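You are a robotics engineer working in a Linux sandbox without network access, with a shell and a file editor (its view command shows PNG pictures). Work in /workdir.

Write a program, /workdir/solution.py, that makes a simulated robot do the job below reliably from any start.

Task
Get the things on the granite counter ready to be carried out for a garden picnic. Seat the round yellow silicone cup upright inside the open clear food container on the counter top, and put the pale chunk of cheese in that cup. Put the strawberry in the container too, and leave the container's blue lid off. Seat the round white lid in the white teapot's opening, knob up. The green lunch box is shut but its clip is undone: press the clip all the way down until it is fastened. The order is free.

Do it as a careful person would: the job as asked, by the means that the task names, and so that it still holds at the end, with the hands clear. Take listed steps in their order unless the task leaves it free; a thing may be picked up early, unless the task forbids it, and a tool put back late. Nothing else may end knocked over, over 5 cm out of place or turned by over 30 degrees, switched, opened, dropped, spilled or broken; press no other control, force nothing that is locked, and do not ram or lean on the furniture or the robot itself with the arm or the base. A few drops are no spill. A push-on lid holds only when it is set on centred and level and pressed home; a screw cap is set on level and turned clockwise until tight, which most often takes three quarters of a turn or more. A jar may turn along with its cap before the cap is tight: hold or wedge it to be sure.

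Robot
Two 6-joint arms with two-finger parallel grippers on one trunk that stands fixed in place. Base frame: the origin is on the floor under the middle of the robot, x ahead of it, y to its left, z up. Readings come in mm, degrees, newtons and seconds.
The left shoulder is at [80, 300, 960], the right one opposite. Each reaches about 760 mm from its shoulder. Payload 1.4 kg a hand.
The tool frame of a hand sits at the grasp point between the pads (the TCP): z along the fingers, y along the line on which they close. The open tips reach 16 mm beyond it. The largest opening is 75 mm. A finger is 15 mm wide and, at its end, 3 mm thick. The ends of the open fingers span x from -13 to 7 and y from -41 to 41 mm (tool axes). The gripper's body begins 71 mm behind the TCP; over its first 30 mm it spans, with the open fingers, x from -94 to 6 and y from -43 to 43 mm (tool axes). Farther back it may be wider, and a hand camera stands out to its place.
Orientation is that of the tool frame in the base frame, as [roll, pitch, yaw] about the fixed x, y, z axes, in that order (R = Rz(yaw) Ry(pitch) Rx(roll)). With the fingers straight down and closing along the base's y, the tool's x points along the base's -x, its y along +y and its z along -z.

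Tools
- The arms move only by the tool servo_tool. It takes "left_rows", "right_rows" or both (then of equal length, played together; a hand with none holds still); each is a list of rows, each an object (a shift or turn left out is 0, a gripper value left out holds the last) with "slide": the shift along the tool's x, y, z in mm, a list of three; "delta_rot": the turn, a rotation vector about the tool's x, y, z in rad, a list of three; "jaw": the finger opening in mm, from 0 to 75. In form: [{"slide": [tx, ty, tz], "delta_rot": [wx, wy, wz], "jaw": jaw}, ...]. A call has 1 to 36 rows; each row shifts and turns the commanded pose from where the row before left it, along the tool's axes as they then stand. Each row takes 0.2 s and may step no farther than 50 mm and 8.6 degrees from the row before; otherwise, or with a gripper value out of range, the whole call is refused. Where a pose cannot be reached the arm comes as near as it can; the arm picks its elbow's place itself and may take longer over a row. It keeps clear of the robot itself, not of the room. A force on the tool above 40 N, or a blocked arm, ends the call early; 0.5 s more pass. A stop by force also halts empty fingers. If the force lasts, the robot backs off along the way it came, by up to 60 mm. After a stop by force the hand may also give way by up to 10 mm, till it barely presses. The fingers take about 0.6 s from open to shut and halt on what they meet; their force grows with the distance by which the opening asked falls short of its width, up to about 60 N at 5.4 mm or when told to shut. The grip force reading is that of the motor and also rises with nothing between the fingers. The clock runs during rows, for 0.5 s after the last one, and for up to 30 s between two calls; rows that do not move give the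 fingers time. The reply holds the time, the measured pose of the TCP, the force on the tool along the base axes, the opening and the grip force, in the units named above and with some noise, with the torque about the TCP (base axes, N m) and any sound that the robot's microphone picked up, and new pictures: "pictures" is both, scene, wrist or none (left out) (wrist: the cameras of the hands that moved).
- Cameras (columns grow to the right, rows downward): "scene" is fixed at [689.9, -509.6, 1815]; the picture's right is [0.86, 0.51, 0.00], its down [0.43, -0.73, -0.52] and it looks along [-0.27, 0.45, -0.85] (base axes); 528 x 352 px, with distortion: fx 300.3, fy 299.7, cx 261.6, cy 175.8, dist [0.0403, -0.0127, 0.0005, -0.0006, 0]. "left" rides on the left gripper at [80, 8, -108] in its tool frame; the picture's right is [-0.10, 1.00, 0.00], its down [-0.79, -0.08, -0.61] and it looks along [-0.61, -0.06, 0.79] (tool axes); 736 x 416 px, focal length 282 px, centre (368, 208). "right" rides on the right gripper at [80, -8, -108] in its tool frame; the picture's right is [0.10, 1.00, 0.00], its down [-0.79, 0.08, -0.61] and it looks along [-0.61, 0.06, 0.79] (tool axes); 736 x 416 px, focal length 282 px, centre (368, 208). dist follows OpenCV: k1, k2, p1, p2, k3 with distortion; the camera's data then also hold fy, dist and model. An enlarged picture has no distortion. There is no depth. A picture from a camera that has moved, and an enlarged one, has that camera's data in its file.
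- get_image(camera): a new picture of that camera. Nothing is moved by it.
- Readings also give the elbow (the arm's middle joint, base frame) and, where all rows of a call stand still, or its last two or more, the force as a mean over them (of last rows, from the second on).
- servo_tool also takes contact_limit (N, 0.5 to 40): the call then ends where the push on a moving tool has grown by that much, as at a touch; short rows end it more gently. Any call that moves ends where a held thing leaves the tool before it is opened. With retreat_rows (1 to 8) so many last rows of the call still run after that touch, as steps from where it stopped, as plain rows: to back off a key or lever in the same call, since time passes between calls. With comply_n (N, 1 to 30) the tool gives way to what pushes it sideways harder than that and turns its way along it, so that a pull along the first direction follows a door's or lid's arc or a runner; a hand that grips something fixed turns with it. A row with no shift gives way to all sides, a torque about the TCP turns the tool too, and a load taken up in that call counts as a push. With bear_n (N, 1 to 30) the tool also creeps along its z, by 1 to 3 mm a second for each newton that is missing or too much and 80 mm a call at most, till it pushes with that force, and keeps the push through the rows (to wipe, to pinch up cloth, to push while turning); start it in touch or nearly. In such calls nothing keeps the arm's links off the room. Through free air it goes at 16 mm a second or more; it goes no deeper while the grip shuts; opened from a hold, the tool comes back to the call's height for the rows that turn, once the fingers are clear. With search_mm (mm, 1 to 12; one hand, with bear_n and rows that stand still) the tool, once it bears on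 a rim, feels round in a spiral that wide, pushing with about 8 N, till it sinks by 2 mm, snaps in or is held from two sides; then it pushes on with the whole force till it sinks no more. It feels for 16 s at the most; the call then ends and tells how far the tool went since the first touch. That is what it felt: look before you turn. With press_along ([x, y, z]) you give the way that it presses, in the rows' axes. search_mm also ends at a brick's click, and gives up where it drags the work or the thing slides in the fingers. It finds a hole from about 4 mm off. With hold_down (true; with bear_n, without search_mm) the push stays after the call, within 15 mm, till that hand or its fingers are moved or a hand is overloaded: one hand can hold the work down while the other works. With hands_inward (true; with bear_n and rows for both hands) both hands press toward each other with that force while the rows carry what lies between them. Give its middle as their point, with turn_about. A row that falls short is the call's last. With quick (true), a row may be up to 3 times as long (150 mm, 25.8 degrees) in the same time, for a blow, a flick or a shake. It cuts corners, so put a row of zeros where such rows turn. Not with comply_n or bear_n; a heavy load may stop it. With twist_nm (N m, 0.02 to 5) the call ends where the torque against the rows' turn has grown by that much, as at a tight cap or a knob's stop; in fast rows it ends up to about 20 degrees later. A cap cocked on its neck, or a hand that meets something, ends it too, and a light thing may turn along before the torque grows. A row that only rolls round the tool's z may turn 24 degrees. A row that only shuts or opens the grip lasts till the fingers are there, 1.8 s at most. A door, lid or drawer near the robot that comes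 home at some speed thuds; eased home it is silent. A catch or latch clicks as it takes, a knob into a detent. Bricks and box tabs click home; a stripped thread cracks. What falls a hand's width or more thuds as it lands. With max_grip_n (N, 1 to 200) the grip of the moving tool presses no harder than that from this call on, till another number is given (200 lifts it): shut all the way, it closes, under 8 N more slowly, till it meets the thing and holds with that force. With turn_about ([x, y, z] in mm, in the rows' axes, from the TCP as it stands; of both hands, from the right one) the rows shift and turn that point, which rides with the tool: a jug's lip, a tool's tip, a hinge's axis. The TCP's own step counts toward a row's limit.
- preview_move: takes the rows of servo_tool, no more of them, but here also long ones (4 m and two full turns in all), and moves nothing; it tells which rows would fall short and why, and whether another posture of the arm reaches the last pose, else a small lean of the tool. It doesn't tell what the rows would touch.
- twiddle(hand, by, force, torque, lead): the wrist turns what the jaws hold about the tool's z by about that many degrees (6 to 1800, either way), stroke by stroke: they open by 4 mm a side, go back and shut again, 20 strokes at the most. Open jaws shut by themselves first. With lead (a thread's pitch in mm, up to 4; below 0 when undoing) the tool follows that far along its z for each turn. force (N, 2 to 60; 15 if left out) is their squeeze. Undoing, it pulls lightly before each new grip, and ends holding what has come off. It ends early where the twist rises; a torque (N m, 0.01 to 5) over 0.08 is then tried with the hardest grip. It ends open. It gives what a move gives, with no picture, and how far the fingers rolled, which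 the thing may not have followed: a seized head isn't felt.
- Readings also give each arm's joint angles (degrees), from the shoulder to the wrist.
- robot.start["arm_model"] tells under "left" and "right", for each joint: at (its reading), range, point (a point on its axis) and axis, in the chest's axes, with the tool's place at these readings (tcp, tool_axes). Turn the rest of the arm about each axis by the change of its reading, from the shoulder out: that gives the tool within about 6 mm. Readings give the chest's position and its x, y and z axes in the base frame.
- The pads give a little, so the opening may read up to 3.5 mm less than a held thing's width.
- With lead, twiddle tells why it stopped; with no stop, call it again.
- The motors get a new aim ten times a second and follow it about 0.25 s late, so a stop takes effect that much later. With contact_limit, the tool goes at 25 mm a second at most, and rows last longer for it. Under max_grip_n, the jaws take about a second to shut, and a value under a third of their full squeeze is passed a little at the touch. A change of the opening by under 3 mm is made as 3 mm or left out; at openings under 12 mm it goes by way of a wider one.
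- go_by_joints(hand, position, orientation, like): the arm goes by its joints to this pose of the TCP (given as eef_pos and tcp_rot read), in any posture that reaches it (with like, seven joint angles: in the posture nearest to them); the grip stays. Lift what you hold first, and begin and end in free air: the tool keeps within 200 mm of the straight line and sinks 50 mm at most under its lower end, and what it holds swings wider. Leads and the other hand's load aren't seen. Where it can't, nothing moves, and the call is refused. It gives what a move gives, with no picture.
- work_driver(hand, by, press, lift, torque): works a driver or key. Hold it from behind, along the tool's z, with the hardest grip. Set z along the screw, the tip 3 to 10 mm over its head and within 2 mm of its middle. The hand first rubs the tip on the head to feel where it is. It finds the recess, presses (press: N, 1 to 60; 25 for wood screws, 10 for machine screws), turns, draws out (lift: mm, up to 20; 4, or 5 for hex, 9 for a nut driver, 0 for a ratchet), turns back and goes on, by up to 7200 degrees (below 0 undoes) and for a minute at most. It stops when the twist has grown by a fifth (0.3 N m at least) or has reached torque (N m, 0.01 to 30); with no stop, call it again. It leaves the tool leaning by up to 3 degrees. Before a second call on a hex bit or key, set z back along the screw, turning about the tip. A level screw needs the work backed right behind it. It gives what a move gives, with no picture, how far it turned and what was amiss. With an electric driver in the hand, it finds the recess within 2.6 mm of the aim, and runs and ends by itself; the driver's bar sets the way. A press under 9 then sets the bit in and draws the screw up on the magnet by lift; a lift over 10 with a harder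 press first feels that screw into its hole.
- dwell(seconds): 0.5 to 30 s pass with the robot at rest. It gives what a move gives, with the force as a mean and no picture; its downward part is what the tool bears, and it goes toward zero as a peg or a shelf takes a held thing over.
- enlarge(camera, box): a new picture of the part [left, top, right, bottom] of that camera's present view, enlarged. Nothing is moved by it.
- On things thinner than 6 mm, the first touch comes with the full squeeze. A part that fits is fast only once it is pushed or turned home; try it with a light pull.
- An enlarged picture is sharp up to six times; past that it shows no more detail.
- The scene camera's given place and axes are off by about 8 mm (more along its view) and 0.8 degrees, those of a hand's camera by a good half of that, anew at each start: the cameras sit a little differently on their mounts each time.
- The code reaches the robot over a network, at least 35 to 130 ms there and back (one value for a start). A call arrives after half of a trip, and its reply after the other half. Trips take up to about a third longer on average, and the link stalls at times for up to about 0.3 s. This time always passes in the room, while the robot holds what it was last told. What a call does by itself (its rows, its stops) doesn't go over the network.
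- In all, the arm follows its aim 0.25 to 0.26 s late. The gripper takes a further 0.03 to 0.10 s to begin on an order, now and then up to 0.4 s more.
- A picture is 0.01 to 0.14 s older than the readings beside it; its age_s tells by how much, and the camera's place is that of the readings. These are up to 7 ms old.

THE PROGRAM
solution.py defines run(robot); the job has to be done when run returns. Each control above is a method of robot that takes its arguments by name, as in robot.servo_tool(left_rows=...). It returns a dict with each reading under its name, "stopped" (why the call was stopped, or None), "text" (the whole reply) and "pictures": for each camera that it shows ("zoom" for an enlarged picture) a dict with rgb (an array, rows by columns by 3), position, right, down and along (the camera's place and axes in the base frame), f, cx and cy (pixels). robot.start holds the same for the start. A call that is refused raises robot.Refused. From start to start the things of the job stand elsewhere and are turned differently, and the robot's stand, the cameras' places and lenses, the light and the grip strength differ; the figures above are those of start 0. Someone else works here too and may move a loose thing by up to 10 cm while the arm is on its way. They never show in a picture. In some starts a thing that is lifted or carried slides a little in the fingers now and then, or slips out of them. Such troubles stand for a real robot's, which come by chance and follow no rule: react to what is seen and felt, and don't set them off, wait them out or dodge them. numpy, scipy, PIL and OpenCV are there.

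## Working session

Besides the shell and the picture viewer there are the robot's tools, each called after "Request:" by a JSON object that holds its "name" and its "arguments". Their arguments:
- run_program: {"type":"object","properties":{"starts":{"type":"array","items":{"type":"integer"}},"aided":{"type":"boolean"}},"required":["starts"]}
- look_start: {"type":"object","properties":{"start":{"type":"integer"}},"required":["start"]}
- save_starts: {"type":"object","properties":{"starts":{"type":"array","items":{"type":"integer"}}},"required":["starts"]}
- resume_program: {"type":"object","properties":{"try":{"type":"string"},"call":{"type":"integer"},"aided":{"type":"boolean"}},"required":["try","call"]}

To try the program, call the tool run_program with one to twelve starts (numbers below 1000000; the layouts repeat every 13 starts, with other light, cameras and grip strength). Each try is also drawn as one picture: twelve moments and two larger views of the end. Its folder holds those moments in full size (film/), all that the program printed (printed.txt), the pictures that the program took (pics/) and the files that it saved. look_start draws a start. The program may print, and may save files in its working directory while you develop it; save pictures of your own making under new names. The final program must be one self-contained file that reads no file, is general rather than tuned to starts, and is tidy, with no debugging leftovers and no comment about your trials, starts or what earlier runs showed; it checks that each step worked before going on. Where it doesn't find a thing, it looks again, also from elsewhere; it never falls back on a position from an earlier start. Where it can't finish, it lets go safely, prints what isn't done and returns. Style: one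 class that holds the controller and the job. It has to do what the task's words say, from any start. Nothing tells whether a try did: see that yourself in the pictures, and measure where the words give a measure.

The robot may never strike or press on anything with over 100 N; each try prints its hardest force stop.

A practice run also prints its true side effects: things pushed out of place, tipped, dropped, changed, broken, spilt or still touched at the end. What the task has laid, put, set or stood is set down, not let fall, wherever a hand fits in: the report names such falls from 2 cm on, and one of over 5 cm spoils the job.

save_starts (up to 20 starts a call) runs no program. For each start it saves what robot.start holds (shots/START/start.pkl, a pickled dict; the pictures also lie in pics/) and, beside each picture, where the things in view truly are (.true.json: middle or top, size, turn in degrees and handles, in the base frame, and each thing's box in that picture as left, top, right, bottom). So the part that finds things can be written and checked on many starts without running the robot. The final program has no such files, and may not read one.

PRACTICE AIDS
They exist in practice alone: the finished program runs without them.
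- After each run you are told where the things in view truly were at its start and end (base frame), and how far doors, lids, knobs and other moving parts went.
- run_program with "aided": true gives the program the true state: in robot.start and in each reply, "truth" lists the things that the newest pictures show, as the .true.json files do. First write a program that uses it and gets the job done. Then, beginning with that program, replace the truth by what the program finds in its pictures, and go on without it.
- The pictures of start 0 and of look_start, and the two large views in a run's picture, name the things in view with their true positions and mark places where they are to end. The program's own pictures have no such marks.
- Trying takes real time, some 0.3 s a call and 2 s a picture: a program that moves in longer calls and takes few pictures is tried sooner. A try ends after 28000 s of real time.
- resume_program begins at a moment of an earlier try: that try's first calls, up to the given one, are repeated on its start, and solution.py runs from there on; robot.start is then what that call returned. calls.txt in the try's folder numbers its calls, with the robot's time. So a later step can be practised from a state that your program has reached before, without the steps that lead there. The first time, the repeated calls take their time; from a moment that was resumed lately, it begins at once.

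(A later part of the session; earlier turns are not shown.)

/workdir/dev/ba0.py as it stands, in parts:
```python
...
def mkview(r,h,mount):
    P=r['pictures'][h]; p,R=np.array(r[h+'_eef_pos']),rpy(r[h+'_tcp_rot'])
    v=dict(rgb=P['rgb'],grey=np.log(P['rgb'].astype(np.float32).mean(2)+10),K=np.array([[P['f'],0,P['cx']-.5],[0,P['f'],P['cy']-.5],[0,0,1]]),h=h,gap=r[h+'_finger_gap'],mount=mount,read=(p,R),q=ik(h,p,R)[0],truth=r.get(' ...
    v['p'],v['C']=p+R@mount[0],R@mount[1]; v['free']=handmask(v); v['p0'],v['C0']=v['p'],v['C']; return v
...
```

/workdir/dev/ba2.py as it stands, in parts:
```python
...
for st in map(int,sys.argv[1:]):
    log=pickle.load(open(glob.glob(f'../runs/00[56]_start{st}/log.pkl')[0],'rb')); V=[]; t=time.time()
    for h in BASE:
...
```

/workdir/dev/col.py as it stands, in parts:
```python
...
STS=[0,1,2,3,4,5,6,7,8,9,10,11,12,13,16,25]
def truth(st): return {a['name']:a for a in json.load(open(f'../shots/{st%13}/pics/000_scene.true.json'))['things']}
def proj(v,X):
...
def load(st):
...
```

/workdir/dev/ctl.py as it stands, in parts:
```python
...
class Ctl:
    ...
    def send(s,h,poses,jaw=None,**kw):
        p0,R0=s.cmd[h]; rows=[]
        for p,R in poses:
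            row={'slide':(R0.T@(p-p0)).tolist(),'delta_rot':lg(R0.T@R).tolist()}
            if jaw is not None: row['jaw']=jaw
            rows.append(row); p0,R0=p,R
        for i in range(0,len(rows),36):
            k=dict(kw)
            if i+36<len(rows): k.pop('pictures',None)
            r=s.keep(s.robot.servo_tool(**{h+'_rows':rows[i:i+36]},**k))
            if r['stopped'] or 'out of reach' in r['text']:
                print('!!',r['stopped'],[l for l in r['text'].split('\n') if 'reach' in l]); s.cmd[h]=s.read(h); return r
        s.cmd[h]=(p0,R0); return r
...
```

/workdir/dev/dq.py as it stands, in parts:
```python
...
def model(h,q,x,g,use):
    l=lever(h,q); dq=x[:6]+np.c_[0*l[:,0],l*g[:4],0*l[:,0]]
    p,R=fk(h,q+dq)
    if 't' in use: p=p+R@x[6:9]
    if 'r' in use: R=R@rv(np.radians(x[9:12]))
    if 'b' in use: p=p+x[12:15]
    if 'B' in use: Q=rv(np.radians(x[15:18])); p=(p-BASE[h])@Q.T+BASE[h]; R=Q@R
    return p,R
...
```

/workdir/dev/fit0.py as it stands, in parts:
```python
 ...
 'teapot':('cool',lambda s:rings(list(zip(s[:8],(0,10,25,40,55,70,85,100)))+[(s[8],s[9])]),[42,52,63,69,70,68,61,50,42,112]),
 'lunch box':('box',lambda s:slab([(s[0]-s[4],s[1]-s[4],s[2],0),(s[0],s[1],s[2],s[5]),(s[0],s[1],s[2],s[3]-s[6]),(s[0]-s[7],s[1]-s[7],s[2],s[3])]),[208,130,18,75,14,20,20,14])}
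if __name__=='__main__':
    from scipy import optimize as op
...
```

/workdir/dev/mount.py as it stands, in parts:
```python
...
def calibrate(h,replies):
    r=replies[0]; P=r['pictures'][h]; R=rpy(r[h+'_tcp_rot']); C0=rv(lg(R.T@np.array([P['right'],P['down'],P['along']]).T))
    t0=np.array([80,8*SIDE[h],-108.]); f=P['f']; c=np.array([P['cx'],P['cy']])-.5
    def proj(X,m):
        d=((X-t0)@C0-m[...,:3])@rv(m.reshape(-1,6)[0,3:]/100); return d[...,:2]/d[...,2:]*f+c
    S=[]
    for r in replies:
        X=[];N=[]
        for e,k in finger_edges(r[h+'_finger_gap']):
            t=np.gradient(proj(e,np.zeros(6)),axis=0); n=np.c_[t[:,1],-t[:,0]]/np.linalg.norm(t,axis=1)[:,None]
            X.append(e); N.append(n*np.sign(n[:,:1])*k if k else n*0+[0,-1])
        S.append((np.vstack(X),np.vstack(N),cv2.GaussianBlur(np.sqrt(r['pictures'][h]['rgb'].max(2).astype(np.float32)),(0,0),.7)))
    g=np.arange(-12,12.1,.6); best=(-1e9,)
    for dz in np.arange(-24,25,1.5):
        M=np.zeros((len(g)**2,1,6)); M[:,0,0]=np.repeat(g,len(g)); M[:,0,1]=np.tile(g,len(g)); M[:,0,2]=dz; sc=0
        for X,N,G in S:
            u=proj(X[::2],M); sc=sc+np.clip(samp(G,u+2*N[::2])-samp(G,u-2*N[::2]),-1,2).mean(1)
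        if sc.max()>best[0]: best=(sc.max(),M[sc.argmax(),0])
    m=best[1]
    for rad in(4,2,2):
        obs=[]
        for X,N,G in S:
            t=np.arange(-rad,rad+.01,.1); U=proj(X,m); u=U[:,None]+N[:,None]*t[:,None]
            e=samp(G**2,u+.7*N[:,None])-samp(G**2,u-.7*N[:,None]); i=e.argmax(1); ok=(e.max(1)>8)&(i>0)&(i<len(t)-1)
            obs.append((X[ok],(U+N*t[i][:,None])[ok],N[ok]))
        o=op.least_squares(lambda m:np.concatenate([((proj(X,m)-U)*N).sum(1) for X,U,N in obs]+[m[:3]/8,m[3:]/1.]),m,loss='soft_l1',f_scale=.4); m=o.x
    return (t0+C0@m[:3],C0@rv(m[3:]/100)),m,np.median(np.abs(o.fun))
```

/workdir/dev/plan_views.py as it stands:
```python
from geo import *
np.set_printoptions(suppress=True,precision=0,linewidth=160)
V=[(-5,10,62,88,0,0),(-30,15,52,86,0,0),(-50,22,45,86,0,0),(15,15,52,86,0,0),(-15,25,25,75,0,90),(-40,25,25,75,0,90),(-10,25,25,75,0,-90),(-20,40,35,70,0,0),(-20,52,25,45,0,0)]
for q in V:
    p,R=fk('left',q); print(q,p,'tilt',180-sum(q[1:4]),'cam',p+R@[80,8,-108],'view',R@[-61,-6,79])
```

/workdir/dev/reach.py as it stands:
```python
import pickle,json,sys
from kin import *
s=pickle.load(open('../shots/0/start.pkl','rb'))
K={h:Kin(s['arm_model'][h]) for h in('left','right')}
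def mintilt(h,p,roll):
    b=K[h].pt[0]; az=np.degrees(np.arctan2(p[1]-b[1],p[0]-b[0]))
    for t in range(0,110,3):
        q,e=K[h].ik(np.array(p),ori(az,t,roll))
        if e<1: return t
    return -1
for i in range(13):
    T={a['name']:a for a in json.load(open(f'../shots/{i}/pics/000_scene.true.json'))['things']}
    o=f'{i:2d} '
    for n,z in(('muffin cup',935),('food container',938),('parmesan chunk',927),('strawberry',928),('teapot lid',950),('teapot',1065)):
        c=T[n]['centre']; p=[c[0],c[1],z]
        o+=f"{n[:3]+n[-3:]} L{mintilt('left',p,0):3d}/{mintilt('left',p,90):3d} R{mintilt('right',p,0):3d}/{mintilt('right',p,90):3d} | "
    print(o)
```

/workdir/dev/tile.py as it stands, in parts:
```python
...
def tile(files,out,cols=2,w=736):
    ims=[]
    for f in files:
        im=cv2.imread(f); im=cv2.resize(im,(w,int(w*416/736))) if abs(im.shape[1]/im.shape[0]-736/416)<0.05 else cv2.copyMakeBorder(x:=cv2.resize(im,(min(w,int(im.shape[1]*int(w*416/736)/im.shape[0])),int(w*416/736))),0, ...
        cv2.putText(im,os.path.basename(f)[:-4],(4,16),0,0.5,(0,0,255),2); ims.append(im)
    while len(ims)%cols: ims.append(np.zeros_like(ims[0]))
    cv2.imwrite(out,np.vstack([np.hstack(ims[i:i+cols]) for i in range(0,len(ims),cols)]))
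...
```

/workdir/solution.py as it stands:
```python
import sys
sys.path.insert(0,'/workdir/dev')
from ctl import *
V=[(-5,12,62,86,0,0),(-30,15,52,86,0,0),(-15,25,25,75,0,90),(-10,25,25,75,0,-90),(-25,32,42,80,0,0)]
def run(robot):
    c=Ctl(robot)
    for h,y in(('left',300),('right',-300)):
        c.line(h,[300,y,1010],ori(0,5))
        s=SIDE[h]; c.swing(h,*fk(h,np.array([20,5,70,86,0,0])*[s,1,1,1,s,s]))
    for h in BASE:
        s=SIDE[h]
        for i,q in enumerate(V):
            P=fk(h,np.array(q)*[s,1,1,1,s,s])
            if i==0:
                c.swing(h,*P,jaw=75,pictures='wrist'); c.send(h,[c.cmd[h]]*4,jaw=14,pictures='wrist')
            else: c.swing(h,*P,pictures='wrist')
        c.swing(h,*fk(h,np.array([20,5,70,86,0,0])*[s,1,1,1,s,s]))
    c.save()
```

View /workdir/dev/t.png

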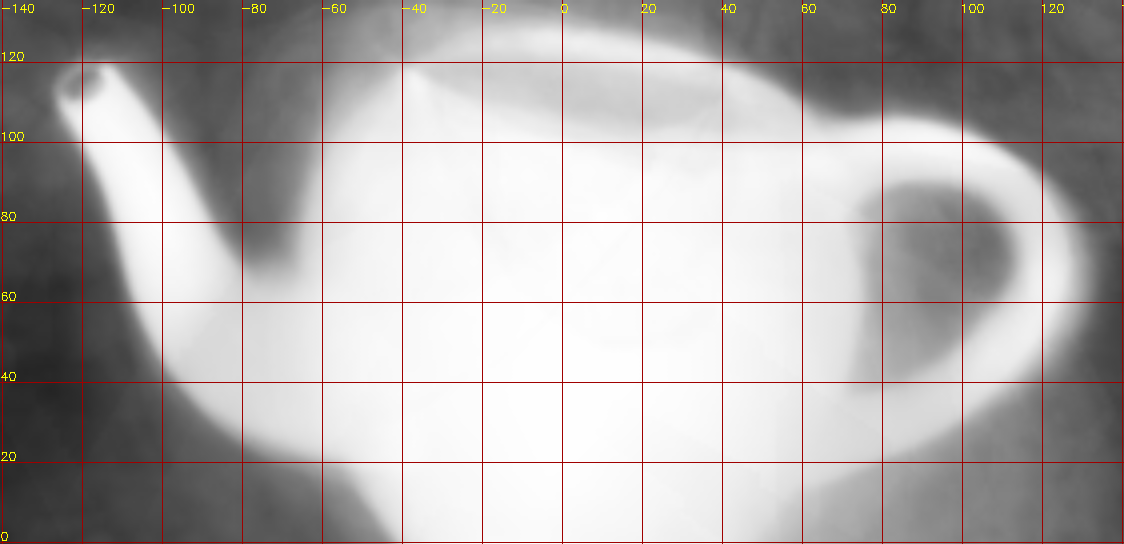

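```bash
cd /workdir/dev; mkdir -p old; mv a.txt b.txt fing*.p* kin.py mounts.pkl plan_views.py reach.py sheet* old/ 2>/dev/null
cat > core.py <<'E'
"""Gets the picnic things on the granite counter ready, by sight and touch."""
from types import SimpleNamespace

import cv2
import numpy as np
from scipy import ndimage, optimize
from scipy.spatial.transform import Rotation

TOP = 914.0                                    # height of the counter top, mm
UP = np.array([0.0, 0.0, 1.0])
SIDE = {'left': 1, 'right': -1}
OTHER = {'left': 'right', 'right': 'left'}

# The arm. Joints, in degrees: swing, shoulder, elbow, wrist pitch, lean, roll.
SHOULDER = {'left': np.array([60.0, 300, 960]), 'right': np.array([60.0, -300, 960])}
HUB, UPPER_ARM, FOREARM, WRIST, ELBOW_SET = 20.0, 264.0, 252.3, 73.8, 13.8
TOOL = np.array([44.1, 0, 166.7])
PARK = (20, 5, 70, 86, 0, 0)
SURVEY = ((-5, 12, 62, 86, 0, 0), (-30, 15, 52, 86, 0, 0), (-15, 25, 25, 75, 0, 90),
          (-10, 25, 25, 75, 0, -90), (-25, 32, 42, 80, 0, 0))
# Spread of an arm's errors: joints, base shift, base turn, tool shift, tool turn, sag.
ARM_SPREAD = np.array([1, 1, 1.5, 3, 2, 3, 10, 5, 5, .5, .7, .6, .7, .9, 2.5, .3, .4, 1.3, .7, .7, .7, .4])

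# A finger in the tool frame: its thickness along z, and its back edge.
FINGER_Z = np.array([-62, -46, -40, -30, -20, -10, 0, 8, 16.0])
FINGER_THICK = np.array([23.5, 22.6, 20.1, 15.8, 11.5, 7.3, 5.5, 4, 2.5])
BACK_X = np.array([-94, -70, -40, -30, -20, -10, -4.0])
BACK_Z = np.array([-71, -55, -23, -10.9, 1.6, 10.4, 14.9])

# Maps of the counter top: cell to base frame, and size.
FINE, FINE_SIZE = np.array([[1.5, 0, 270], [0, 1.5, -650], [0, 0, 1]]), (480, 868)
COARSE, COARSE_SIZE = np.array([[4.0, 0, 270], [0, 4, -650], [0, 0, 1]]), (180, 326)


def turn(axis, degrees):
    """Rotation matrices about one coordinate axis."""
    a = np.radians(np.asarray(degrees, float))
    R = np.zeros(a.shape + (3, 3))
    i, j = (axis + 1) % 3, (axis + 2) % 3
    R[..., axis, axis] = 1
    R[..., i, i] = R[..., j, j] = np.cos(a)
    R[..., j, i] = np.sin(a)
    R[..., i, j] = -np.sin(a)
    return R


def spin(degrees):
    """Rotation matrices from rotation vectors."""
    return Rotation.from_rotvec(np.array(degrees, float), degrees=True).as_matrix()


def unspin(R):
    return Rotation.from_matrix(R).as_rotvec(degrees=True)


def flip(R):
    return np.swapaxes(R, -1, -2)


def aimed(heading, tilt, roll=0):
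    """The tool with its fingers tilted from straight down toward a heading."""
    return turn(2, heading) @ turn(1, 180 - np.asarray(tilt, float)) @ turn(2, roll)


def norm(v):
    return np.linalg.norm(v, axis=-1)


def links(hand, q):
    """Shoulder, elbow, wrist, hand root, and the tool's place and axes."""
    q = np.asarray(q, float)
    swing = turn(2, q[..., 0])
    shoulder = SHOULDER[hand] + swing[..., 0] * HUB
    elbow = shoulder + (swing @ turn(1, q[..., 1]))[..., 2] * UPPER_ARM
    wrist = elbow + (swing @ turn(1, q[..., 1] + q[..., 2] - ELBOW_SET))[..., 2] * FOREARM
    pitched = swing @ turn(1, q[..., 1:4].sum(-1))
    root = wrist + pitched[..., 2] * WRIST
    R = pitched @ turn(0, q[..., 4]) @ turn(2, q[..., 5])
    return shoulder, elbow, wrist, root, root + R @ TOOL, R


def joints(hand, p, R):
    """The joint angles for a tool pose, and the mm of reach to spare."""
    root = p - R @ TOOL - SHOULDER[hand]
    swing = np.degrees(np.arctan2(root[..., 1], root[..., 0]))
    M = flip(turn(2, swing)) @ R
    lean = -np.degrees(np.arcsin(np.clip(M[..., 1, 2], -1, 1)))
    roll = np.degrees(np.arctan2(M[..., 1, 0], M[..., 1, 1]))
    pitch = (np.arctan2(M[..., 0, 2], M[..., 2, 2]) + 1) % (2 * np.pi) - 1
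    out = norm(root[..., :2]) - HUB - WRIST * np.sin(pitch)
    up = root[..., 2] - WRIST * np.cos(pitch)
    span = np.hypot(out, up)
    bend = np.arccos(np.clip((span ** 2 - UPPER_ARM ** 2 - FOREARM ** 2) / (2 * UPPER_ARM * FOREARM), -1, 1))
    shoulder = np.degrees(np.arctan2(out, up) - np.arctan2(FOREARM * np.sin(bend), UPPER_ARM + FOREARM * np.cos(bend)))
    elbow = np.degrees(bend) + ELBOW_SET
    q = np.stack([swing, shoulder, elbow, np.degrees(pitch) - shoulder - elbow, lean, roll], -1)
    return q, UPPER_ARM + FOREARM - span


def bent_pose(hand, q, errors):
    """Where the tool truly is at these joint readings, given the arm's errors."""
    shoulder, elbow, wrist, root, _, R = links(hand, q)
    swing, weight = turn(2, q[..., 0]), root + R @ [30, 0, 70]
    sag = np.zeros(q.shape)
    for i, (joint, axis, arm) in enumerate(((shoulder, 0, 400), (elbow, 0, 300), (wrist, 0, 120), (root, 1, 40))):
        sag[..., i + 1] = errors[18 + i] * ((weight - joint) * swing[..., axis]).sum(-1) / arm
    p, R = links(hand, q + errors[:6] + sag)[4:]
    base = spin(errors[9:12])
    p = (p + R @ errors[12:15] - SHOULDER[hand]) @ base.T + SHOULDER[hand] + errors[6:9]
    return p, base @ R @ spin(errors[15:18])


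def rings(profile, count=48):
    """Points on a round thing, from its (radius, height) profile."""
    a = np.arange(count) * 2 * np.pi / count
    return np.vstack([np.c_[r * np.cos(a), r * np.sin(a), np.full(count, z)] for r, z in profile])


def slab(levels, count=7):
    """Points on a box with round corners, from (length, width, corner radius, height) levels."""
    a = np.linspace(0, np.pi / 2, count)
    return np.vstack([np.c_[i * (length / 2 - r + r * np.cos(a)), j * (width / 2 - r + r * np.sin(a)), np.full(count, z)]
                      for length, width, r, z in levels for i in (1, -1) for j in (1, -1)])


def placed(points, at):
    """A thing's points when it stands at (x, y, yaw) on the counter."""
    return points @ turn(2, at[2]).T + [at[0], at[1], TOP]


def mapped(H, points):
    w = points @ H[:, :2].T + H[:, 2]
    return w[..., :2] / w[..., 2:]


def project(view, points):
    d = (points - view.p) @ view.C
    return d[..., :2] / np.maximum(d[..., 2:], 1) * view.K[0, 0] + view.K[:2, 2]


def plane_to_picture(view, height=0.0, nudge=None):
    """Homography from a level plane over the counter to the picture."""
    p, C = (view.p, view.C) if nudge is None else (view.p + nudge[:3], spin(nudge[3:]) @ view.C)
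    return view.K @ C.T @ np.array([[1, 0, -p[0]], [0, 1, -p[1]], [0, 0, TOP + height - p[2]]])


def sample(image, pixels):
    u = pixels.astype(np.float32)
    return cv2.remap(image, u[..., 0], u[..., 1], cv2.INTER_LINEAR)


def blur(image, sigma):
    return cv2.GaussianBlur(image.astype(np.float32), (0, 0), sigma)


def ramp(values, low, high):
    return np.clip((values - low) / (high - low), 0, 1).astype(np.float32)


TEAPOT = ((45.4, 0), (52.7, 10), (60.7, 25), (67.8, 40), (71, 55), (70.1, 70), (66.8, 85), (58, 100), (43, 118))
HANDLE = np.array([(88, 98, 9), (98, 95, 9), (106, 89, 9), (113, 80, 9), (116, 70, 9), (114, 60, 9), (108, 50, 9), (91, 35, 9)])
SPOUT = np.array([(-82, 44, 20), (-99, 62, 14), (-104, 75, 12), (-108, 87, 11), (-116, 101, 9), (-124, 115, 8)])
# Each thing: the colour cue of its outline, its hull, the radius and heights of its
# bulk, and the turns to try when it is sought.
THINGS = {
    'box': SimpleNamespace(cue='green', radius=60, heights=(25, 60), yaws=range(0, 180, 30), hull=slab(
        [(195, 124, 15, 0), (209, 137.6, 15, 14), (209, 137.6, 15, 58), (195, 124, 15, 73)])),
    'cup': SimpleNamespace(cue='yellow', radius=26, heights=(12, 22), yaws=(0,), hull=rings([(21.4, 0), (33.8, 30.5)])),
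    'berry': SimpleNamespace(cue='red', radius=11, heights=(12,), yaws=(0,), hull=rings(
        [(14 * np.sin(a), 13 - 13 * np.cos(a)) for a in np.linspace(.2, 2.94, 10)], 24)),
    'cheese': SimpleNamespace(cue='pale', radius=17, heights=(13,), yaws=range(0, 180, 30), hull=slab(
        [(36, 30, 1, 0), (38, 32, 2, 2), (38, 32, 2, 24), (36, 30, 1, 26)], 3)),
    'teapot': SimpleNamespace(cue='cool', radius=55, heights=(25, 55, 85), yaws=(0,), hull=rings(TEAPOT)),
    'lid': SimpleNamespace(cue='cool', radius=36, heights=(13,), yaws=(0,), hull=rings(
        [(37, 0), (43.8, 8.5), (42.8, 10.5), (30, 19), (12, 24)])),
    'container': SimpleNamespace(cue='cool', radius=45, heights=(12, 45), yaws=range(0, 180, 30), hull=slab(
        [(112, 89, 24.6, 0), (128, 102, 29, 50), (128, 102, 29, 57.5)])),
}


class Unfinished(Exception):
    """A step could not be done."""


class Picnic:
    """The controller of both arms and the job."""

    def __init__(self, robot):
        self.robot = robot
        self.reply = robot.start
        self.errors = {hand: np.zeros(len(ARM_SPREAD)) for hand in SIDE}
        self.fixes = {hand: [] for hand in SIDE}
        self.mount = {}
        self.white = {}
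        self.texture = np.zeros(FINE_SIZE[::-1], np.float32)
        self.cover = np.zeros(FINE_SIZE[::-1], np.float32)
        self.edge = None
        self.at = {}

    # ---------------------------------------------------------------- moving

    def reading(self, hand):
        """The tool's pose as the motors tell it."""
        roll, pitch, yaw = self.reply[hand + '_tcp_rot']
        return np.array(self.reply[hand + '_eef_pos'], float), turn(2, yaw) @ turn(1, pitch) @ turn(0, roll)

    def posture(self, hand):
        return joints(hand, *self.reading(hand))[0]

    def gap(self, hand):
        return self.reply[hand + '_finger_gap']

    def pose(self, hand):
        """The tool's true pose."""
        return bent_pose(hand, self.posture(hand), self.errors[hand])

    def order_for(self, hand, p, R):
        """The pose to ask for so that the tool truly gets to (p, R)."""
        ask_p, ask_R = p, R
        for _ in range(3):
            q = joints(hand, ask_p, ask_R)[0]
            plain_p, plain_R = links(hand, q)[4:]
            true_p, true_R = bent_pose(hand, q, self.errors[hand])
            ask_p, ask_R = p + plain_p - true_p, R @ flip(true_R) @ plain_R
        return ask_p, ask_R

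    def play(self, hand, rows, **options):
        """Send rows; tells whether they ran to their end."""
        for i in range(0, len(rows), 36):
            self.reply = self.robot.servo_tool(**{hand + '_rows': rows[i:i + 36]}, **options)
            if self.reply['stopped'] or 'out of reach' in self.reply['text']:
                return False
        return True

    def follow(self, hand, places, axes, jaw=None, **options):
        """Take the tool from where it is read through these poses."""
        p0, R0 = self.reading(hand)
        rows = []
        for p, R in zip(places, axes):
            rows.append({'slide': (R0.T @ (p - p0)).tolist(), 'delta_rot': np.radians(unspin(R0.T @ R)).tolist()})
            p0, R0 = p, R
        if jaw is not None:
            rows[0]['jaw'] = float(jaw)
        return self.play(hand, rows, **options)

    def line(self, hand, p, R=None, step=20, **options):
        """Move straight to a true pose."""
        p0, R0 = self.pose(hand)
        w = np.zeros(3) if R is None else unspin(R0.T @ R)
        count = int(max(norm(p - p0) / step, norm(w) / 5)) + 1
        t = np.arange(1, count + 1)[:, None] / count
        return self.follow(hand, *self.order_for(hand, p0 + (p - p0) * t, R0 @ spin(w * t)), **options)

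    @staticmethod
    def between(hand, q0, q1):
        """Postures from q0 to q1 in steps that one row can make."""
        p, R = links(hand, np.linspace(q0, q1, 21))[4:]
        count = 20 * max(norm(np.diff(p, axis=0)).max() / 32, norm(unspin(flip(R[:-1]) @ R[1:])).max() / 7)
        return np.linspace(q0, q1, int(count) + 2)[1:]

    def swing(self, hand, q, **options):
        """Move by the joints to a posture."""
        return self.follow(hand, *links(hand, self.between(hand, self.posture(hand), q))[4:], **options)

    def jaws(self, hand, opening, **options):
        return self.play(hand, [{'jaw': float(opening)}, {}], **options)

    @staticmethod
    def mirrored(hand, q):
        s = SIDE[hand]
        return np.array(q, float) * [s, 1, 1, 1, s, s]

    # ------------------------------------------------- knowing where the hands are

    def snap(self, hand):
        return self.robot.get_image(camera=hand)['pictures'][hand]

    def calibrate(self, hand, shots):
        """Find the camera's seat on the hand from the fingers' edges in (picture, opening) shots."""
        picture = shots[0][0]
        C = spin(unspin(self.reading(hand)[1].T @ np.c_[picture['right'], picture['down'], picture['along']]))
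        origin, centre = np.array([80, 8 * SIDE[hand], -108.0]), np.array([picture['cx'], picture['cy']]) - .5

        def pixels(points, shift, twist=(0, 0, 0)):
            d = ((points - origin) @ C - shift) @ spin(twist)
            return d[..., :2] / d[..., 2:] * picture['f'] + centre

        z, x = np.linspace(14, -45, 30), np.linspace(-4, -40, 20)
        outlines = []
        for shot, gap in shots:
            outer = np.c_[np.full(30, 6.3), gap / 2 + np.interp(z, FINGER_Z, FINGER_THICK), z]
            inner = np.c_[x, gap / 2 - .7 - .052 * x, np.interp(x, BACK_X, BACK_Z)]
            tip = np.array([[6.5, gap / 2 + .8, 16], [6.5, gap / 2 + 1.2, 16]])
            points, normals = [], []
            for side in (1, -1):
                for curve, outward in ((outer, side), (inner, -side), (tip, 0)):
                    points.append(curve * [1, side, 1])
                    n = np.gradient(pixels(points[-1], 0), axis=0)[:, ::-1] * [1, -1]
                    normals.append(n / norm(n)[:, None] * np.sign(n[:, :1]) * outward if outward else [[0, -1]] * 2)
            outlines.append((np.vstack(points), np.vstack(normals), blur(np.sqrt(shot['rgb'].max(2) * 1.0), .7)))
        across = np.arange(-12, 12.1, .6)
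        shifts = np.stack(np.meshgrid(across, across, np.arange(-24, 25, 1.5)), -1).reshape(-1, 41, 1, 3)
        scores = np.zeros(shifts.shape[:2])
        for points, n, grey in outlines:
            u = pixels(points[::2], shifts).reshape(len(shifts), -1, 2)
            step = 2 * np.tile(n[::2], (41, 1))
            scores += np.clip(sample(grey, u + step) - sample(grey, u - step), -1, 2).reshape(len(shifts), 41, -1).mean(2)
        seat = np.r_[shifts.reshape(-1, 3)[scores.argmax()], 0, 0, 0]
        for reach in (4, 2, 2):
            t, seen = np.arange(-reach, reach + .01, .1), []
            for points, n, grey in outlines:
                u = pixels(points, seat[:3], seat[3:])[:, None] + n[:, None] * t[:, None]
                rise = sample(grey ** 2, u + .7 * n[:, None]) - sample(grey ** 2, u - .7 * n[:, None])
                i = rise.argmax(1)
                ok = (rise.max(1) > 8) & (i > 0) & (i < len(t) - 1)
                seen.append((points[ok], u[ok, i[ok]], n[ok]))
            points, u, n = map(np.vstack, zip(*seen))
            seat = optimize.least_squares(
                lambda s: np.r_[((pixels(points, s[:3], s[3:]) - u) * n).sum(1), s[:3] / 8, s[3:] / .6],
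                seat, loss='soft_l1', f_scale=.4).x
        self.mount[hand] = origin + C @ seat[:3], C @ spin(seat[3:])

    def view_of(self, hand, picture):
        """A hand camera's picture with the camera's likely pose and the hand masked out."""
        p, R = self.pose(hand)
        origin, C = self.mount[hand]
        K = np.array([[picture['f'], 0, picture['cx'] - .5], [0, picture['f'], picture['cy'] - .5], [0, 0, 1]])
        view = SimpleNamespace(hand=hand, q=self.posture(hand), rgb=picture['rgb'], K=K, p=p + R @ origin, C=R @ C,
                               cues=None, sure=False)
        g = self.gap(hand) / 2
        finger = np.array([[7, g - 1, 17], [7, g + 3, 17], [-5, g - 1, 16], [7, g + 24, -46], [7, g + 24, -62],
                           [-40, g + 24, -62], [-70, g, -55], [-22, g - 1, 2], [7, g, -62]])
        body = np.array([[7, -50, -53], [7, 50, -53], [-60, 50, -110], [-60, -50, -110]])
        free = np.full(view.rgb.shape[:2], 255, np.uint8)
        for part in (finger, finger * [1, -1, 1], body):
            cv2.fillConvexPoly(free, cv2.convexHull(project(view, part @ R.T + p).astype(np.int32)), 0)
        view.free = cv2.erode(free, np.ones((5, 5), np.uint8))
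        view.grey = np.log(view.rgb.mean(2, dtype=np.float32) + 10)
        return view

    @staticmethod
    def flatten(view, image, grid, size, height=0.0):
        """A picture drawn as a map of a level plane, and the mm that one of its pixels covers there."""
        H = plane_to_picture(view, height) @ grid
        flat = cv2.warpPerspective(image, H, size, flags=cv2.WARP_INVERSE_MAP | cv2.INTER_LINEAR,
                                   borderMode=cv2.BORDER_REPLICATE)
        free = cv2.warpPerspective(view.free, H, size, flags=cv2.WARP_INVERSE_MAP) > 0
        dx = (grid[0, 0] * np.arange(size[0]) + grid[0, 2] - view.p[0]).astype(np.float32)
        dy = (grid[1, 1] * np.arange(size[1]) + grid[1, 2] - view.p[1]).astype(np.float32)[:, None]
        drop = max(view.p[2] - TOP - height, 1e-3)
        depth = dx * view.C[0, 2] + dy * view.C[1, 2] - drop * view.C[2, 2]
        grain = depth * np.sqrt(dx * dx + dy * dy + drop ** 2) / drop / view.K[0, 0]
        return flat, np.where(free & (depth > 20), grain, 1e6)

    def speckle(self, view):
        """The granite's pattern as this view shows it from above, and its weight."""
        flat, grain = self.flatten(view, view.grey, FINE, FINE_SIZE)
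        flat = blur(flat, .7) - blur(flat, 4)
        usable = grain < 5
        return (flat / (np.sqrt(blur(flat * flat, 5)) + .02) * usable).astype(np.float32), \
            (usable / (1 + grain ** 2)).astype(np.float32)

    @staticmethod
    def match(first, second, search, most=150):
        """Places on two maps of the granite that show the same spot."""
        half, s = 12, int(search / FINE[0, 0])
        shared = ((first[1] > 0) & (second[1] > 0)).astype(np.uint8)
        shared = cv2.erode(shared, np.ones((2 * half + 1,) * 2, np.uint8), borderValue=0)
        step = int(np.clip(np.sqrt(shared.sum() / most), 7, 20))
        padded, found = np.pad(second[0], s), []
        for j, i in np.argwhere(shared[::step, ::step]) * step:
            c = cv2.matchTemplate(padded[j - half:j + half + 2 * s + 1, i - half:i + half + 2 * s + 1],
                                  first[0][j - half:j + half + 1, i - half:i + half + 1], cv2.TM_CCOEFF_NORMED)
            _, best, _, (x, y) = cv2.minMaxLoc(c)
            if best > .5 and 0 < x < 2 * s and 0 < y < 2 * s:
                peak_x, peak_y = 2 * best - c[y, x - 1] - c[y, x + 1], 2 * best - c[y - 1, x] - c[y + 1, x]
                if min(peak_x, peak_y) > .04:
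                    found.append([i, j, i + x - s + (c[y, x + 1] - c[y, x - 1]) / 2 / peak_x,
                                  j + y - s + (c[y + 1, x] - c[y - 1, x]) / 2 / peak_y])
        if len(found) < 10:
            return None
        a, b = mapped(FINE, np.array(found)[:, :2]), mapped(FINE, np.array(found)[:, 2:])
        H, agree = cv2.findHomography(a, b, cv2.RANSAC, 2.5, maxIters=5000)
        return None if H is None or agree.sum() < 10 else (a[agree[:, 0] > 0], b[agree[:, 0] > 0])

    def knit(self, views):
        """Move the views' poses till all of them show one and the same counter top."""
        expected = [(view.p, view.C) for view in views]
        pull = np.array([1 / 8] * 3 + [1 / 3] * 3) ** 2
        for search in (60, 25, 5):
            maps, ties = [self.speckle(view) for view in views], []
            for i in range(len(views)):
                for j in range(i):
                    pair = self.match(maps[i], maps[j], search)
                    if pair:
                        ties.append((i, j, mapped(plane_to_picture(views[i]), pair[0]),
                                     mapped(plane_to_picture(views[j]), pair[1])))
            for slack in (5, 5, 5, 1, 1, 1):
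                Hs = [[plane_to_picture(view, 0, nudge) for nudge in np.vstack([np.zeros(6), np.eye(6) * .01])]
                      for view in views]
                A = np.diag(np.tile(pull, len(views)))
                b = -np.concatenate([pull * np.r_[view.p - p, unspin(view.C @ C.T)] for view, (p, C) in zip(views, expected)])
                for i, j, u, w in ties:
                    steps = [Hs[j][0] @ np.linalg.inv(H) for H in Hs[i]] + [H @ np.linalg.inv(Hs[i][0]) for H in Hs[j][1:]]
                    miss = np.array([np.c_[mapped(H, u) - w, mapped(np.linalg.inv(H), w) - u] for H in steps])
                    miss /= 1.5 * np.sqrt(1 + (norm(miss[0])[:, None] / slack) ** 2)
                    J = (miss[1:] - miss[0]).reshape(12, -1) / .01
                    own = np.r_[6 * i:6 * i + 6, 6 * j:6 * j + 6]
                    A[np.ix_(own, own)] += J @ J.T
                    b[own] -= J @ miss[0].ravel()
                for view, nudge in zip(views, np.linalg.solve(A, b).reshape(-1, 6)):
                    view.p, view.C = view.p + nudge[:3], spin(nudge[3:]) @ view.C
        for k, view in enumerate(views):
            view.granite = np.vstack([np.zeros((0, 2))] + [tie[2 + tie[:2].index(k)] for tie in ties if k in tie[:2]])
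            view.sure = len(view.granite) >= 40
            view.doubt = np.diag([.3] * 3 + [.08] * 3) ** 2

    def arm_misfit(self, hand, errors, fixes, scale=1.0):
        """How far the camera poses that were seen lie from those of the arm's model."""
        p, R = bent_pose(hand, np.array([fix.q for fix in fixes]), errors)
        origin, C = self.mount[hand]
        pivot = np.array([500, 0, TOP])
        seen = (np.array([fix.p for fix in fixes]) - pivot) * scale + pivot
        miss = np.c_[p + R @ origin - seen, unspin(R @ C @ flip(np.array([fix.C for fix in fixes])))]
        return np.r_[np.concatenate([fix.weight @ m for fix, m in zip(fixes, miss)]), errors / ARM_SPREAD]

    @staticmethod
    def weighed(view, roughness):
        doubt = view.doubt + np.diag([roughness] * 3 + [roughness / 4] * 3) ** 2
        return SimpleNamespace(q=view.q, p=view.p, C=view.C, doubt=view.doubt,
                               weight=np.linalg.inv(np.linalg.cholesky(doubt)))

    def map_counter(self, views):
        """From the survey's views: the granite's map, the arms' errors and the counter's front edge."""
        self.knit(views)
        views = [view for view in views if view.sure]
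        for hand in SIDE:
            self.fixes[hand] = [self.weighed(view, .7) for view in views if view.hand == hand]
            if len(self.fixes[hand]) < 2:
                raise Unfinished('the counter top was not recognised')
        n = len(ARM_SPREAD)
        x = optimize.least_squares(
            lambda x: np.r_[self.arm_misfit('left', x[:n], self.fixes['left'], 1 + x[-1] / 100),
                            self.arm_misfit('right', x[n:-1], self.fixes['right'], 1 + x[-1] / 100), x[-1] / .5],
            np.zeros(2 * n + 1)).x
        self.errors = {'left': x[:n], 'right': x[n:-1]}
        for item in views + self.fixes['left'] + self.fixes['right']:
            item.p = item.p + (item.p - [500, 0, TOP]) * x[-1] / 100
        maps = [self.speckle(view) for view in views]
        agree, count = 0, 1e-6
        for i, (pattern, weight) in enumerate(maps):
            self.add_to_map(pattern, weight)
            for other, other_weight in maps[:i]:
                agree = agree + (pattern * other * weight * other_weight).sum(0)
                count = count + (weight * other_weight).sum(0)
        agree = agree / (count + 1)
        self.edge = FINE[0, 2] + FINE[0, 0] * np.argmin(np.cumsum(agree[:240] - np.percentile(agree[:300], 80) / 2))
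        for view in views:
            self.add_cues(view)
        return views

    def add_to_map(self, pattern, weight):
        weight = np.minimum(weight, .5) ** 2
        self.texture = (self.texture * self.cover + pattern * weight) / (self.cover + weight + 1e-9)
        self.cover = self.cover + weight

    def register(self, view):
        """Fix a view's pose against the granite's map."""
        p0, C0 = view.p, view.C
        cover = self.cover * (FINE[0, 0] * np.arange(FINE_SIZE[0]) + FINE[0, 2] > self.edge)
        for search in (20, 5):
            pair = self.match(self.speckle(view), (self.texture, cover), search, 400)
            if pair is None:
                view.p, view.C = p0, C0
                return
            view.granite = mapped(plane_to_picture(view), pair[0])
            view.p, view.C = p0, C0
            fit = optimize.least_squares(
                lambda x: np.r_[(mapped(np.linalg.inv(plane_to_picture(view, 0, x)), view.granite) - pair[1]).ravel() / .6,
                                x[:3] / 5, x[3:] / 1.5], np.zeros(6), loss='soft_l1')
            view.p, view.C = p0 + fit.x[:3], spin(fit.x[3:]) @ C0
        view.doubt = 2 * np.linalg.inv(fit.jac.T @ fit.jac)
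        view.sure = True

    def look(self, hand):
        """Take a picture, and learn from it where the hand truly is."""
        view = self.view_of(hand, self.snap(hand))
        if view.p[2] > TOP + 25:
            self.register(view)
        if view.sure:
            fixes = self.fixes[hand][-24:] + [self.weighed(view, .1)]
            self.errors[hand] = optimize.least_squares(lambda x: self.arm_misfit(hand, x, fixes), self.errors[hand]).x
            self.fixes[hand].append(self.weighed(view, .7))
        self.add_cues(view)
        return view

    # -------------------------------------------------------- finding the things

    def add_cues(self, view):
        """Colour cues against the granite's own colour, and where each thing's colour shows."""
        if view.sure:
            self.white[view.hand] = np.median(sample(np.log(blur(view.rgb, 4) + 8), view.granite[None, :3000])[0], 0)
        level = np.log(blur(view.rgb, .7) + 8) - self.white[view.hand]
        r, g, b = np.moveaxis(np.exp(level), 2, 0)
        warm, gold, light = level[..., 0] - level[..., 1], level[..., 1] - level[..., 2], level.mean(2)
        pale, cool = gold - 1.15 * warm, -warm - gold
        view.cues = {'cool': cool / .15, 'pale': pale / .2, 'yellow': (r + g - 2 * b) / .9, 'red': (r - g) / .6,
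                     'green': (2.15 * g - b - 1.15 * r) / .55, 'dark': -light / .6}
        coloured = cv2.morphologyEx(((abs(pale) > .13) | (cool > .45)).astype(np.uint8), cv2.MORPH_OPEN, np.ones((2, 2)))
        view.plain = view.free * (1 - cv2.dilate(coloured, np.ones((3, 3))))
        grey = ramp(cool, .03, .13) * (1 - coloured)
        view.shows = {
            'box': ramp(-warm, .03, .12) * ramp(gold, .15, .35),
            'cup': ramp(gold, .55, .85) * ramp(-abs(warm - .2), -.4, -.25),
            'berry': ramp(warm, .4, .7) * ramp(warm - gold, .1, .4),
            'cheese': ramp(pale, .08, .16) * ramp(-pale, -.5, -.38) * ramp(warm, -.14, -.08),
            'teapot': grey * ramp(light, -.4, 0), 'lid': grey * ramp(light, 0, .2), 'container': grey}

    def evidence(self, views, name, heights):
        """A map of how much of a thing's colour the views show at these heights."""
        total, count = 0, .5
        for view in views:
            for height in heights:
                flat, grain = self.flatten(view, blur(view.shows[name], 1.2), COARSE, COARSE_SIZE, height)
                total, count = total + flat * (grain < 14) / len(heights), count + (grain < 14) / len(heights)
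        return (total / count).astype(np.float32)

    def likely_places(self, views, name, near=None, within=130):
        """The places, best first, where a blob of the thing's colour and size stands."""
        thing = THINGS[name]
        x, y = np.moveaxis(mapped(COARSE, np.dstack(np.meshgrid(*map(np.arange, COARSE_SIZE)))), 2, 0)
        r = np.hypot(*np.mgrid[-30:31, -30:31]) * COARSE[0, 0]
        disc, ring = r <= thing.radius, abs(r - 1.5 * thing.radius - 12) < 10
        score = cv2.filter2D(self.evidence(views, name, thing.heights), -1, disc / disc.sum() - .7 * ring / ring.sum())
        allowed = x > self.edge + thing.radius / 2
        if near is not None:
            allowed &= np.hypot(x - near[0], y - near[1]) < within
        for other, at in self.at.items():
            if other != name and near is None:
                allowed &= np.hypot(x - at[0], y - at[1]) > THINGS[other].radius + thing.radius * .8
        peaks = allowed & (score > .08) & (score == ndimage.maximum_filter(score, 9))
        return np.c_[x[peaks], y[peaks]][np.argsort(-score[peaks])[:3]]

    @staticmethod
    def outline(view, points, cue, search):
        """Seek the edges of a hull's outline in a view, up to so many mm from where they should be."""
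        depth = (points - view.p) @ view.C[:, 2]
        if depth.min() < 15:
            return None
        u = project(view, points)
        i = cv2.convexHull(u.astype(np.float32), returnPoints=False)[:, 0]
        j = np.roll(i, -1)
        side = u[j] - u[i]
        length = norm(side) + 1e-9
        start = np.r_[0, np.cumsum(length)]
        s = np.linspace(0, start[-1], int(np.clip(start[-1] / 3, 16, 120)), endpoint=False)
        k = np.searchsorted(start, s, 'right') - 1
        part, normal = ((s - start[k]) / length[k])[:, None], side[k, ::-1] * [1, -1] / length[k, None]
        on = u[i[k]] + side[k] * part
        reach = np.clip(np.ceil(search * view.K[0, 0] / depth.mean()), 2, 60)
        t = np.arange(-reach - 2, reach + 2.01, .5)
        probes = on[:, None] + normal[:, None] * t[:, None]
        windows = np.lib.stride_tricks.sliding_window_view
        clear = windows(sample(view.plain if cue == 'cool' else view.free, probes) > 250, 9, 1).all(2)
        drop = windows(sample(view.cues[cue], probes), 9, 1) @ (np.array([.3, .6, 1, .8, 0, -.8, -1, -.6, -.3]) / 2.7) * clear
        t = t[4:-4]
        best = np.clip((drop * (1 - .3 * (t / reach) ** 2)).argmax(1), 1, len(t) - 2)
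        a, b, c = (drop[np.arange(len(on)), best + d] for d in (-1, 0, 1))
        offset = t[best] + .25 * np.clip((c - a) / np.maximum(2 * b - a - c, 1e-6), -1, 1)
        weight = np.minimum(b / .6, 1) * (b >= np.maximum(a, c)) * (b > .2)
        return SimpleNamespace(view=view, i=i[k], j=j[k], part=part, normal=normal, edge=on + normal * offset[:, None],
                               weight=weight, open=clear[:, len(t) // 2],
                               near=abs(offset) < 1 + 1.2 * view.K[0, 0] / depth.mean())

    def fit(self, views, shape, cue, x, spread, searches):
        """Fit shape(x) to its outlines. Gives x, the share of the outline that is borne out, and how much of it shows."""
        x = first = np.array(x, float)
        for search in searches + (3,):
            lines = [line for line in (self.outline(view, shape(x), cue, search) for view in views)
                     if line and line.open.sum() > 3]
            if not lines:
                return x, 0.0, 0.0

            def misfit(y):
                points = shape(y)
                return np.concatenate([
                    ((project(n.view, points[n.i] * (1 - n.part) + points[n.j] * n.part) - n.edge) * n.normal).sum(1) * n.weight
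                    for n in lines] + [(y - first) / spread])

            x = optimize.least_squares(misfit, x, loss='cauchy', f_scale=max(.7, search / 4), max_nfev=12).x
        support = sum((n.weight * n.near * n.open).sum() for n in lines) / sum(n.open.sum() for n in lines)
        return x, support, sum(n.open.mean() for n in lines)

    def find(self, views, name, near=None):
        """Where a thing stands on the counter, or None, and how well its outline bears that out."""
        thing = THINGS[name]

        def refine(at, searches):
            return self.fit(views, lambda x: placed(thing.hull, x), thing.cue, at, 30, searches)

        tries = [refine(near, (8, 4))] if near is not None else []
        if not tries or tries[0][1] < .6:
            for place in self.likely_places(views, name, near):
                rough = max((refine([*place, yaw], (20,)) for yaw in thing.yaws), key=lambda fit: fit[1])
                tries.append(refine(rough[0], (12, 6)))
        tries = [fit for fit in tries if fit[2] > .3]
        at, support, _ = max(tries, key=lambda fit: fit[1], default=(None, 0.0, 0.0))
        return at, support

    def teapot_yaw(self, views, at):
        """The heading of the teapot's handle."""
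        yaws = np.arange(0, 360, 3.0)
        parts = np.vstack([HANDLE, SPOUT[1:]])
        points = np.c_[parts[:, 0], np.zeros(len(parts)), parts[:, 1]] @ flip(turn(2, yaws)) + [at[0], at[1], TOP]
        total, count = 0, 1e-6
        for view in views:
            free = view.free.copy()
            cv2.fillConvexPoly(free, cv2.convexHull(project(view, placed(THINGS['teapot'].hull, at)).astype(np.int32)), 0)
            u = project(view, points)
            seen = sample(free, u) > 250
            total, count = total + (sample(view.shows['teapot'], u) - .4) * seen, count + seen
        return yaws[np.argmax((total / (count + 1)).sum(1))]
E
cat > off1.py <<'E'
import sys,glob,pickle,time,json
from core import *
np.set_printoptions(suppress=True,precision=1,linewidth=190)
NAME={'box':'lunch box','cup':'muffin cup','berry':'strawberry','cheese':'parmesan chunk','teapot':'teapot','lid':'teapot lid','container':'food container'}
def truth(st): return {a['name']:a for a in json.load(open(f'../shots/{st%13}/pics/000_scene.true.json'))['things']}
EDGE={0:360,1:410,2:410,3:310,4:410,5:410,6:360,7:360,8:360,9:410,10:360,11:360,12:510}
def build(st):
    log=pickle.load(open(glob.glob(f'../runs/00[56]_start{st}/log.pkl')[0],'rb'))
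    c=Picnic(SimpleNamespace(start=log[0])); V=[]
    for h in SIDE:
        L=[r for r in log[1:] if h in r.get('pictures',{})]
        c.reply=L[0]; c.calibrate(h,[(r['pictures'][h],r[h+'_finger_gap']) for r in L[:2]])
        for r in (L[1:] if len(L)==6 else L[2:7]): c.reply=r; V.append(c.view_of(h,r['pictures'][h]))
    V=c.map_counter(V); c.robot=None
    return c,V
if __name__=='__main__':
  for st in map(int,sys.argv[1:]):
    t=time.time(); c,V=build(st); t1=time.time(); T=truth(st); s=''
    pickle.dump((c,V),open(f'/tmp/sv{st}.pkl','wb'))
    A=[];B=[]
    for n in THINGS:
        at,sup=c.find(V,n)
        if at is None: s+=f' {n} NONE'; continue
        if n=='teapot': at[2]=c.teapot_yaw(V,at)
        c.at[n]=at; tr=T[NAME[n]]; d=at[:2]-tr['centre'][:2]
        if n=='teapot': d-=3.7*turn(2,tr['yaw'])[:2,0]
        if n=='box': d[0]-=3.6
        A.append(d@[1,1j]+np.array(tr['centre'][:2])@[1,1j]);B.append(np.array(tr['centre'][:2])@[1,1j])
        per=360 if n=='teapot' else 180
        s+=f' {n[:4]} {d[0]:.0f},{d[1]:.0f}'+(f',{(at[2]-tr["yaw"]+per/2)%per-per/2:.0f}°' if n in('box','cheese','teapot','container') else '')+f'({sup:.2f})'
    A,B=np.array(A),np.array(B); k=np.linalg.lstsq(np.c_[B-B.mean(),np.ones(len(B))],A,rcond=None)[0]
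    print(st,len(V),f'edge{c.edge-EDGE[st%13]:.0f} sc{100*abs(k[0])-100:.2f}',s,f't {t1-t:.0f}+{time.time()-t1:.0f}',flush=True)
E
export OMP_NUM_THREADS=1; (python3 off1.py 0 1 2 3 4 5 6 7 > a.txt 2>&1 & python3 off1.py 8 9 10 11 12 13 16 25 > b.txt 2>&1; wait); cat a.txt b.txt
```

```text
0 10 edge15 sc-3.22  box -19,-38,90°(0.19) cup 10,0(0.61) berr 7,-0(0.47) chee 10,-1,-0°(0.71) teap 11,-1,-5°(0.53) lid 10,-1(0.71) cont 11,-0,-1°(0.79) t 5+3
1 10 edge6 sc-0.14  box 3,-2,-1°(0.30) cup 2,-1(0.67) berr 3,1(0.47) chee -0,-0,0°(0.68) teap -3,-2,-3°(0.49) lid -3,-0(0.76) cont 1,-2,-0°(0.67) t 6+4
2 10 edge7 sc-0.23  box 7,-6,0°(0.21) cup 2,-2(0.86) berr 3,-1(0.42) chee 3,-2,0°(0.67) teap 2,-2,-5°(0.48) lid 3,-3(0.80) cont 2,-2,0°(0.66) t 9+5
3 10 edge-4 sc0.56  box -6,-1,-1°(0.23) cup -6,-0(0.81) berr -7,0(0.47) chee -7,-2,-0°(0.78) teap -8,-4,-4°(0.61) lid -9,-3(0.91) cont -6,-2,0°(0.76) t 8+3
4 10 edge6 sc3.83  box -26,42,90°(0.26) cup 2,1(0.87) berr -0,1(0.61) chee 1,1,-0°(0.71) teap -0,-0,3°(0.59) lid 0,0(0.85) cont 1,-0,-0°(0.74) t 6+4
5 10 edge2 sc-4.88  box -31,-39,-89°(0.20) cup -2,-2(0.71) berr -0,-2(0.53) chee -1,-2,0°(0.73) teap -1,-3,-3°(0.57) lid -1,-3(0.86) cont -32,-0,75°(0.15) t 9+4
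6 10 edge8 sc-4.00  box -24,-38,90°(0.21) cup 4,-1(0.68) berr 6,1(0.50) chee 3,-0,-1°(0.67) teap 2,-3,-4°(0.53) lid 3,-1(0.78) cont 3,-1,-0°(0.76) t 7+3
7 10 edge8 sc3.52  box -26,42,-90°(0.24) cup 4,1(0.79) berr 3,2(0.54) chee 4,1,-1°(0.70) teap 5,1,-2°(0.62) lid 5,1(0.78) cont 4,1,0°(0.79) t 8+4
8 10 edge4 sc-3.14  box -33,-39,-90°(0.20) cup -2,-3(0.82) berr -3,-3(0.42) chee -2,-4,1°(0.70) teap 2,-2,-1°(0.48) lid 2,-4(0.72) cont -1,-3,1°(0.69) t 5+3
9 10 edge6 sc3.92  box -29,39,-88°(0.20) cup 1,-1(0.70) berr 2,-3(0.47) chee 3,-1,1°(0.60) teap 4,0,-2°(0.52) lid 4,-2(0.80) cont 2,-1,1°(0.75) t 6+3
10 10 edge4 sc2.83  box -26,41,-90°(0.23) cup 4,0(0.72) berr 4,1(0.49) chee 4,-0,-1°(0.76) teap 5,1,-4°(0.52) lid 4,0(0.85) cont 4,-0,-0°(0.79) t 6+4
11 10 edge10 sc3.22  box -17,40,90°(0.21) cup 12,-1(0.82) berr 13,-1(0.53) chee 10,-0,-0°(0.68) teap 9,-1,0°(0.56) lid 10,0(0.88) cont 11,-1,0°(0.79) t 8+5
12 10 edge8 sc0.16  box 4,1,-0°(0.40) cup 3,1(0.79) berr 4,0(0.47) chee 2,1,-1°(0.56) teap 2,-1,2°(0.59) lid 3,0(0.73) cont 3,0,-0°(0.73) t 6+2
13 10 edge8 sc2.80  box -22,41,-90°(0.20) cup 7,0(0.69) berr 6,-0(0.56) chee 7,-0,-1°(0.74) teap 8,-0,-2°(0.62) lid 8,-0(0.89) cont 8,0,-1°(0.78) t 7+5
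16 10 edge-2 sc1.70  box 6,8,-0°(0.24) cup -4,0(0.76) berr -5,1(0.51) chee -5,-2,-1°(0.73) teap -6,-5,-4°(0.49) lid -7,-3(0.77) cont -5,-1,-0°(0.74) t 8+3
25 10 edge6 sc0.16  box 4,-0,0°(0.29) cup 3,0(0.74) berr 4,-0(0.36) chee 2,-0,-4°(0.53) teap 1,-1,-4°(0.48) lid 1,-0(0.73) cont 2,-1,-1°(0.59) t 6+3
```

```bash
cd /workdir/dev; cat > viz.py <<'E'
from off1 import *
def draw(v,X,im,col=(255,0,255),s=1):
    if ((X-v.p)@v.C[:,2]).min()<10: return
    u=cv2.convexHull(project(v,X).astype(np.float32))[:,0]
    cv2.polylines(im,[(((u+.5)*s-.5)*16).astype(np.int32)],True,col,1,cv2.LINE_AA,4)
def crop(v,X,im,size=360,pad=1.4):
    u=project(v,X); c=(u.min(0)+u.max(0))/2; r=min(np.ptp(u,axis=0).max()/2*pad,330); s=size/2/r
    out=cv2.warpAffine(im,np.array([[s,0,size/2-s*c[0]],[0,s,size/2-s*c[1]]]),(size,size),flags=cv2.INTER_CUBIC)
    return out,lambda P:(project(v,P)-c)*s+size/2
def sheet(ims,cols=4,name='t.png'):
    ims=list(ims)
    while len(ims)%cols: ims.append(ims[0]*0)
    cv2.imwrite('/workdir/dev/'+name,np.vstack([np.hstack(ims[i:i+cols]) for i in range(0,len(ims),cols)])[...,::-1])
def grey(a): return np.dstack([np.clip(a*200+30,0,255).astype(np.uint8)]*3)
def over(v,X,im=None,size=360,pad=1.4,col=(255,0,255)):
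    out,f=crop(v,X,v.rgb if im is None else im,size,pad)
    cv2.polylines(out,[(cv2.convexHull(f(X).astype(np.float32))*16).astype(np.int32)],True,col,1,cv2.LINE_AA,4); return out
E
cat > t1.py <<'E'
from viz import *
c,V=pickle.load(open('/tmp/sv13.pkl','rb')); at=np.array([576+3.6+7,383,90.]); X=placed(THINGS['box'].hull,at)
at,s,_=c.fit(V,lambda x:placed(THINGS['box'].hull,x),'green',at,30,(8,4)); print(at,s); X=placed(THINGS['box'].hull,at)
W=[V[i] for i in(0,3,6,9)]
sheet([over(v,X) for v in W]+[over(v,X,grey(v.cues['green'])) for v in W]+[over(v,X,grey(v.cues['pale']/4)) for v in W])
E
python3 t1.py
```

```text
[584.9 381.4  90.4] 0.23435197859170454
```

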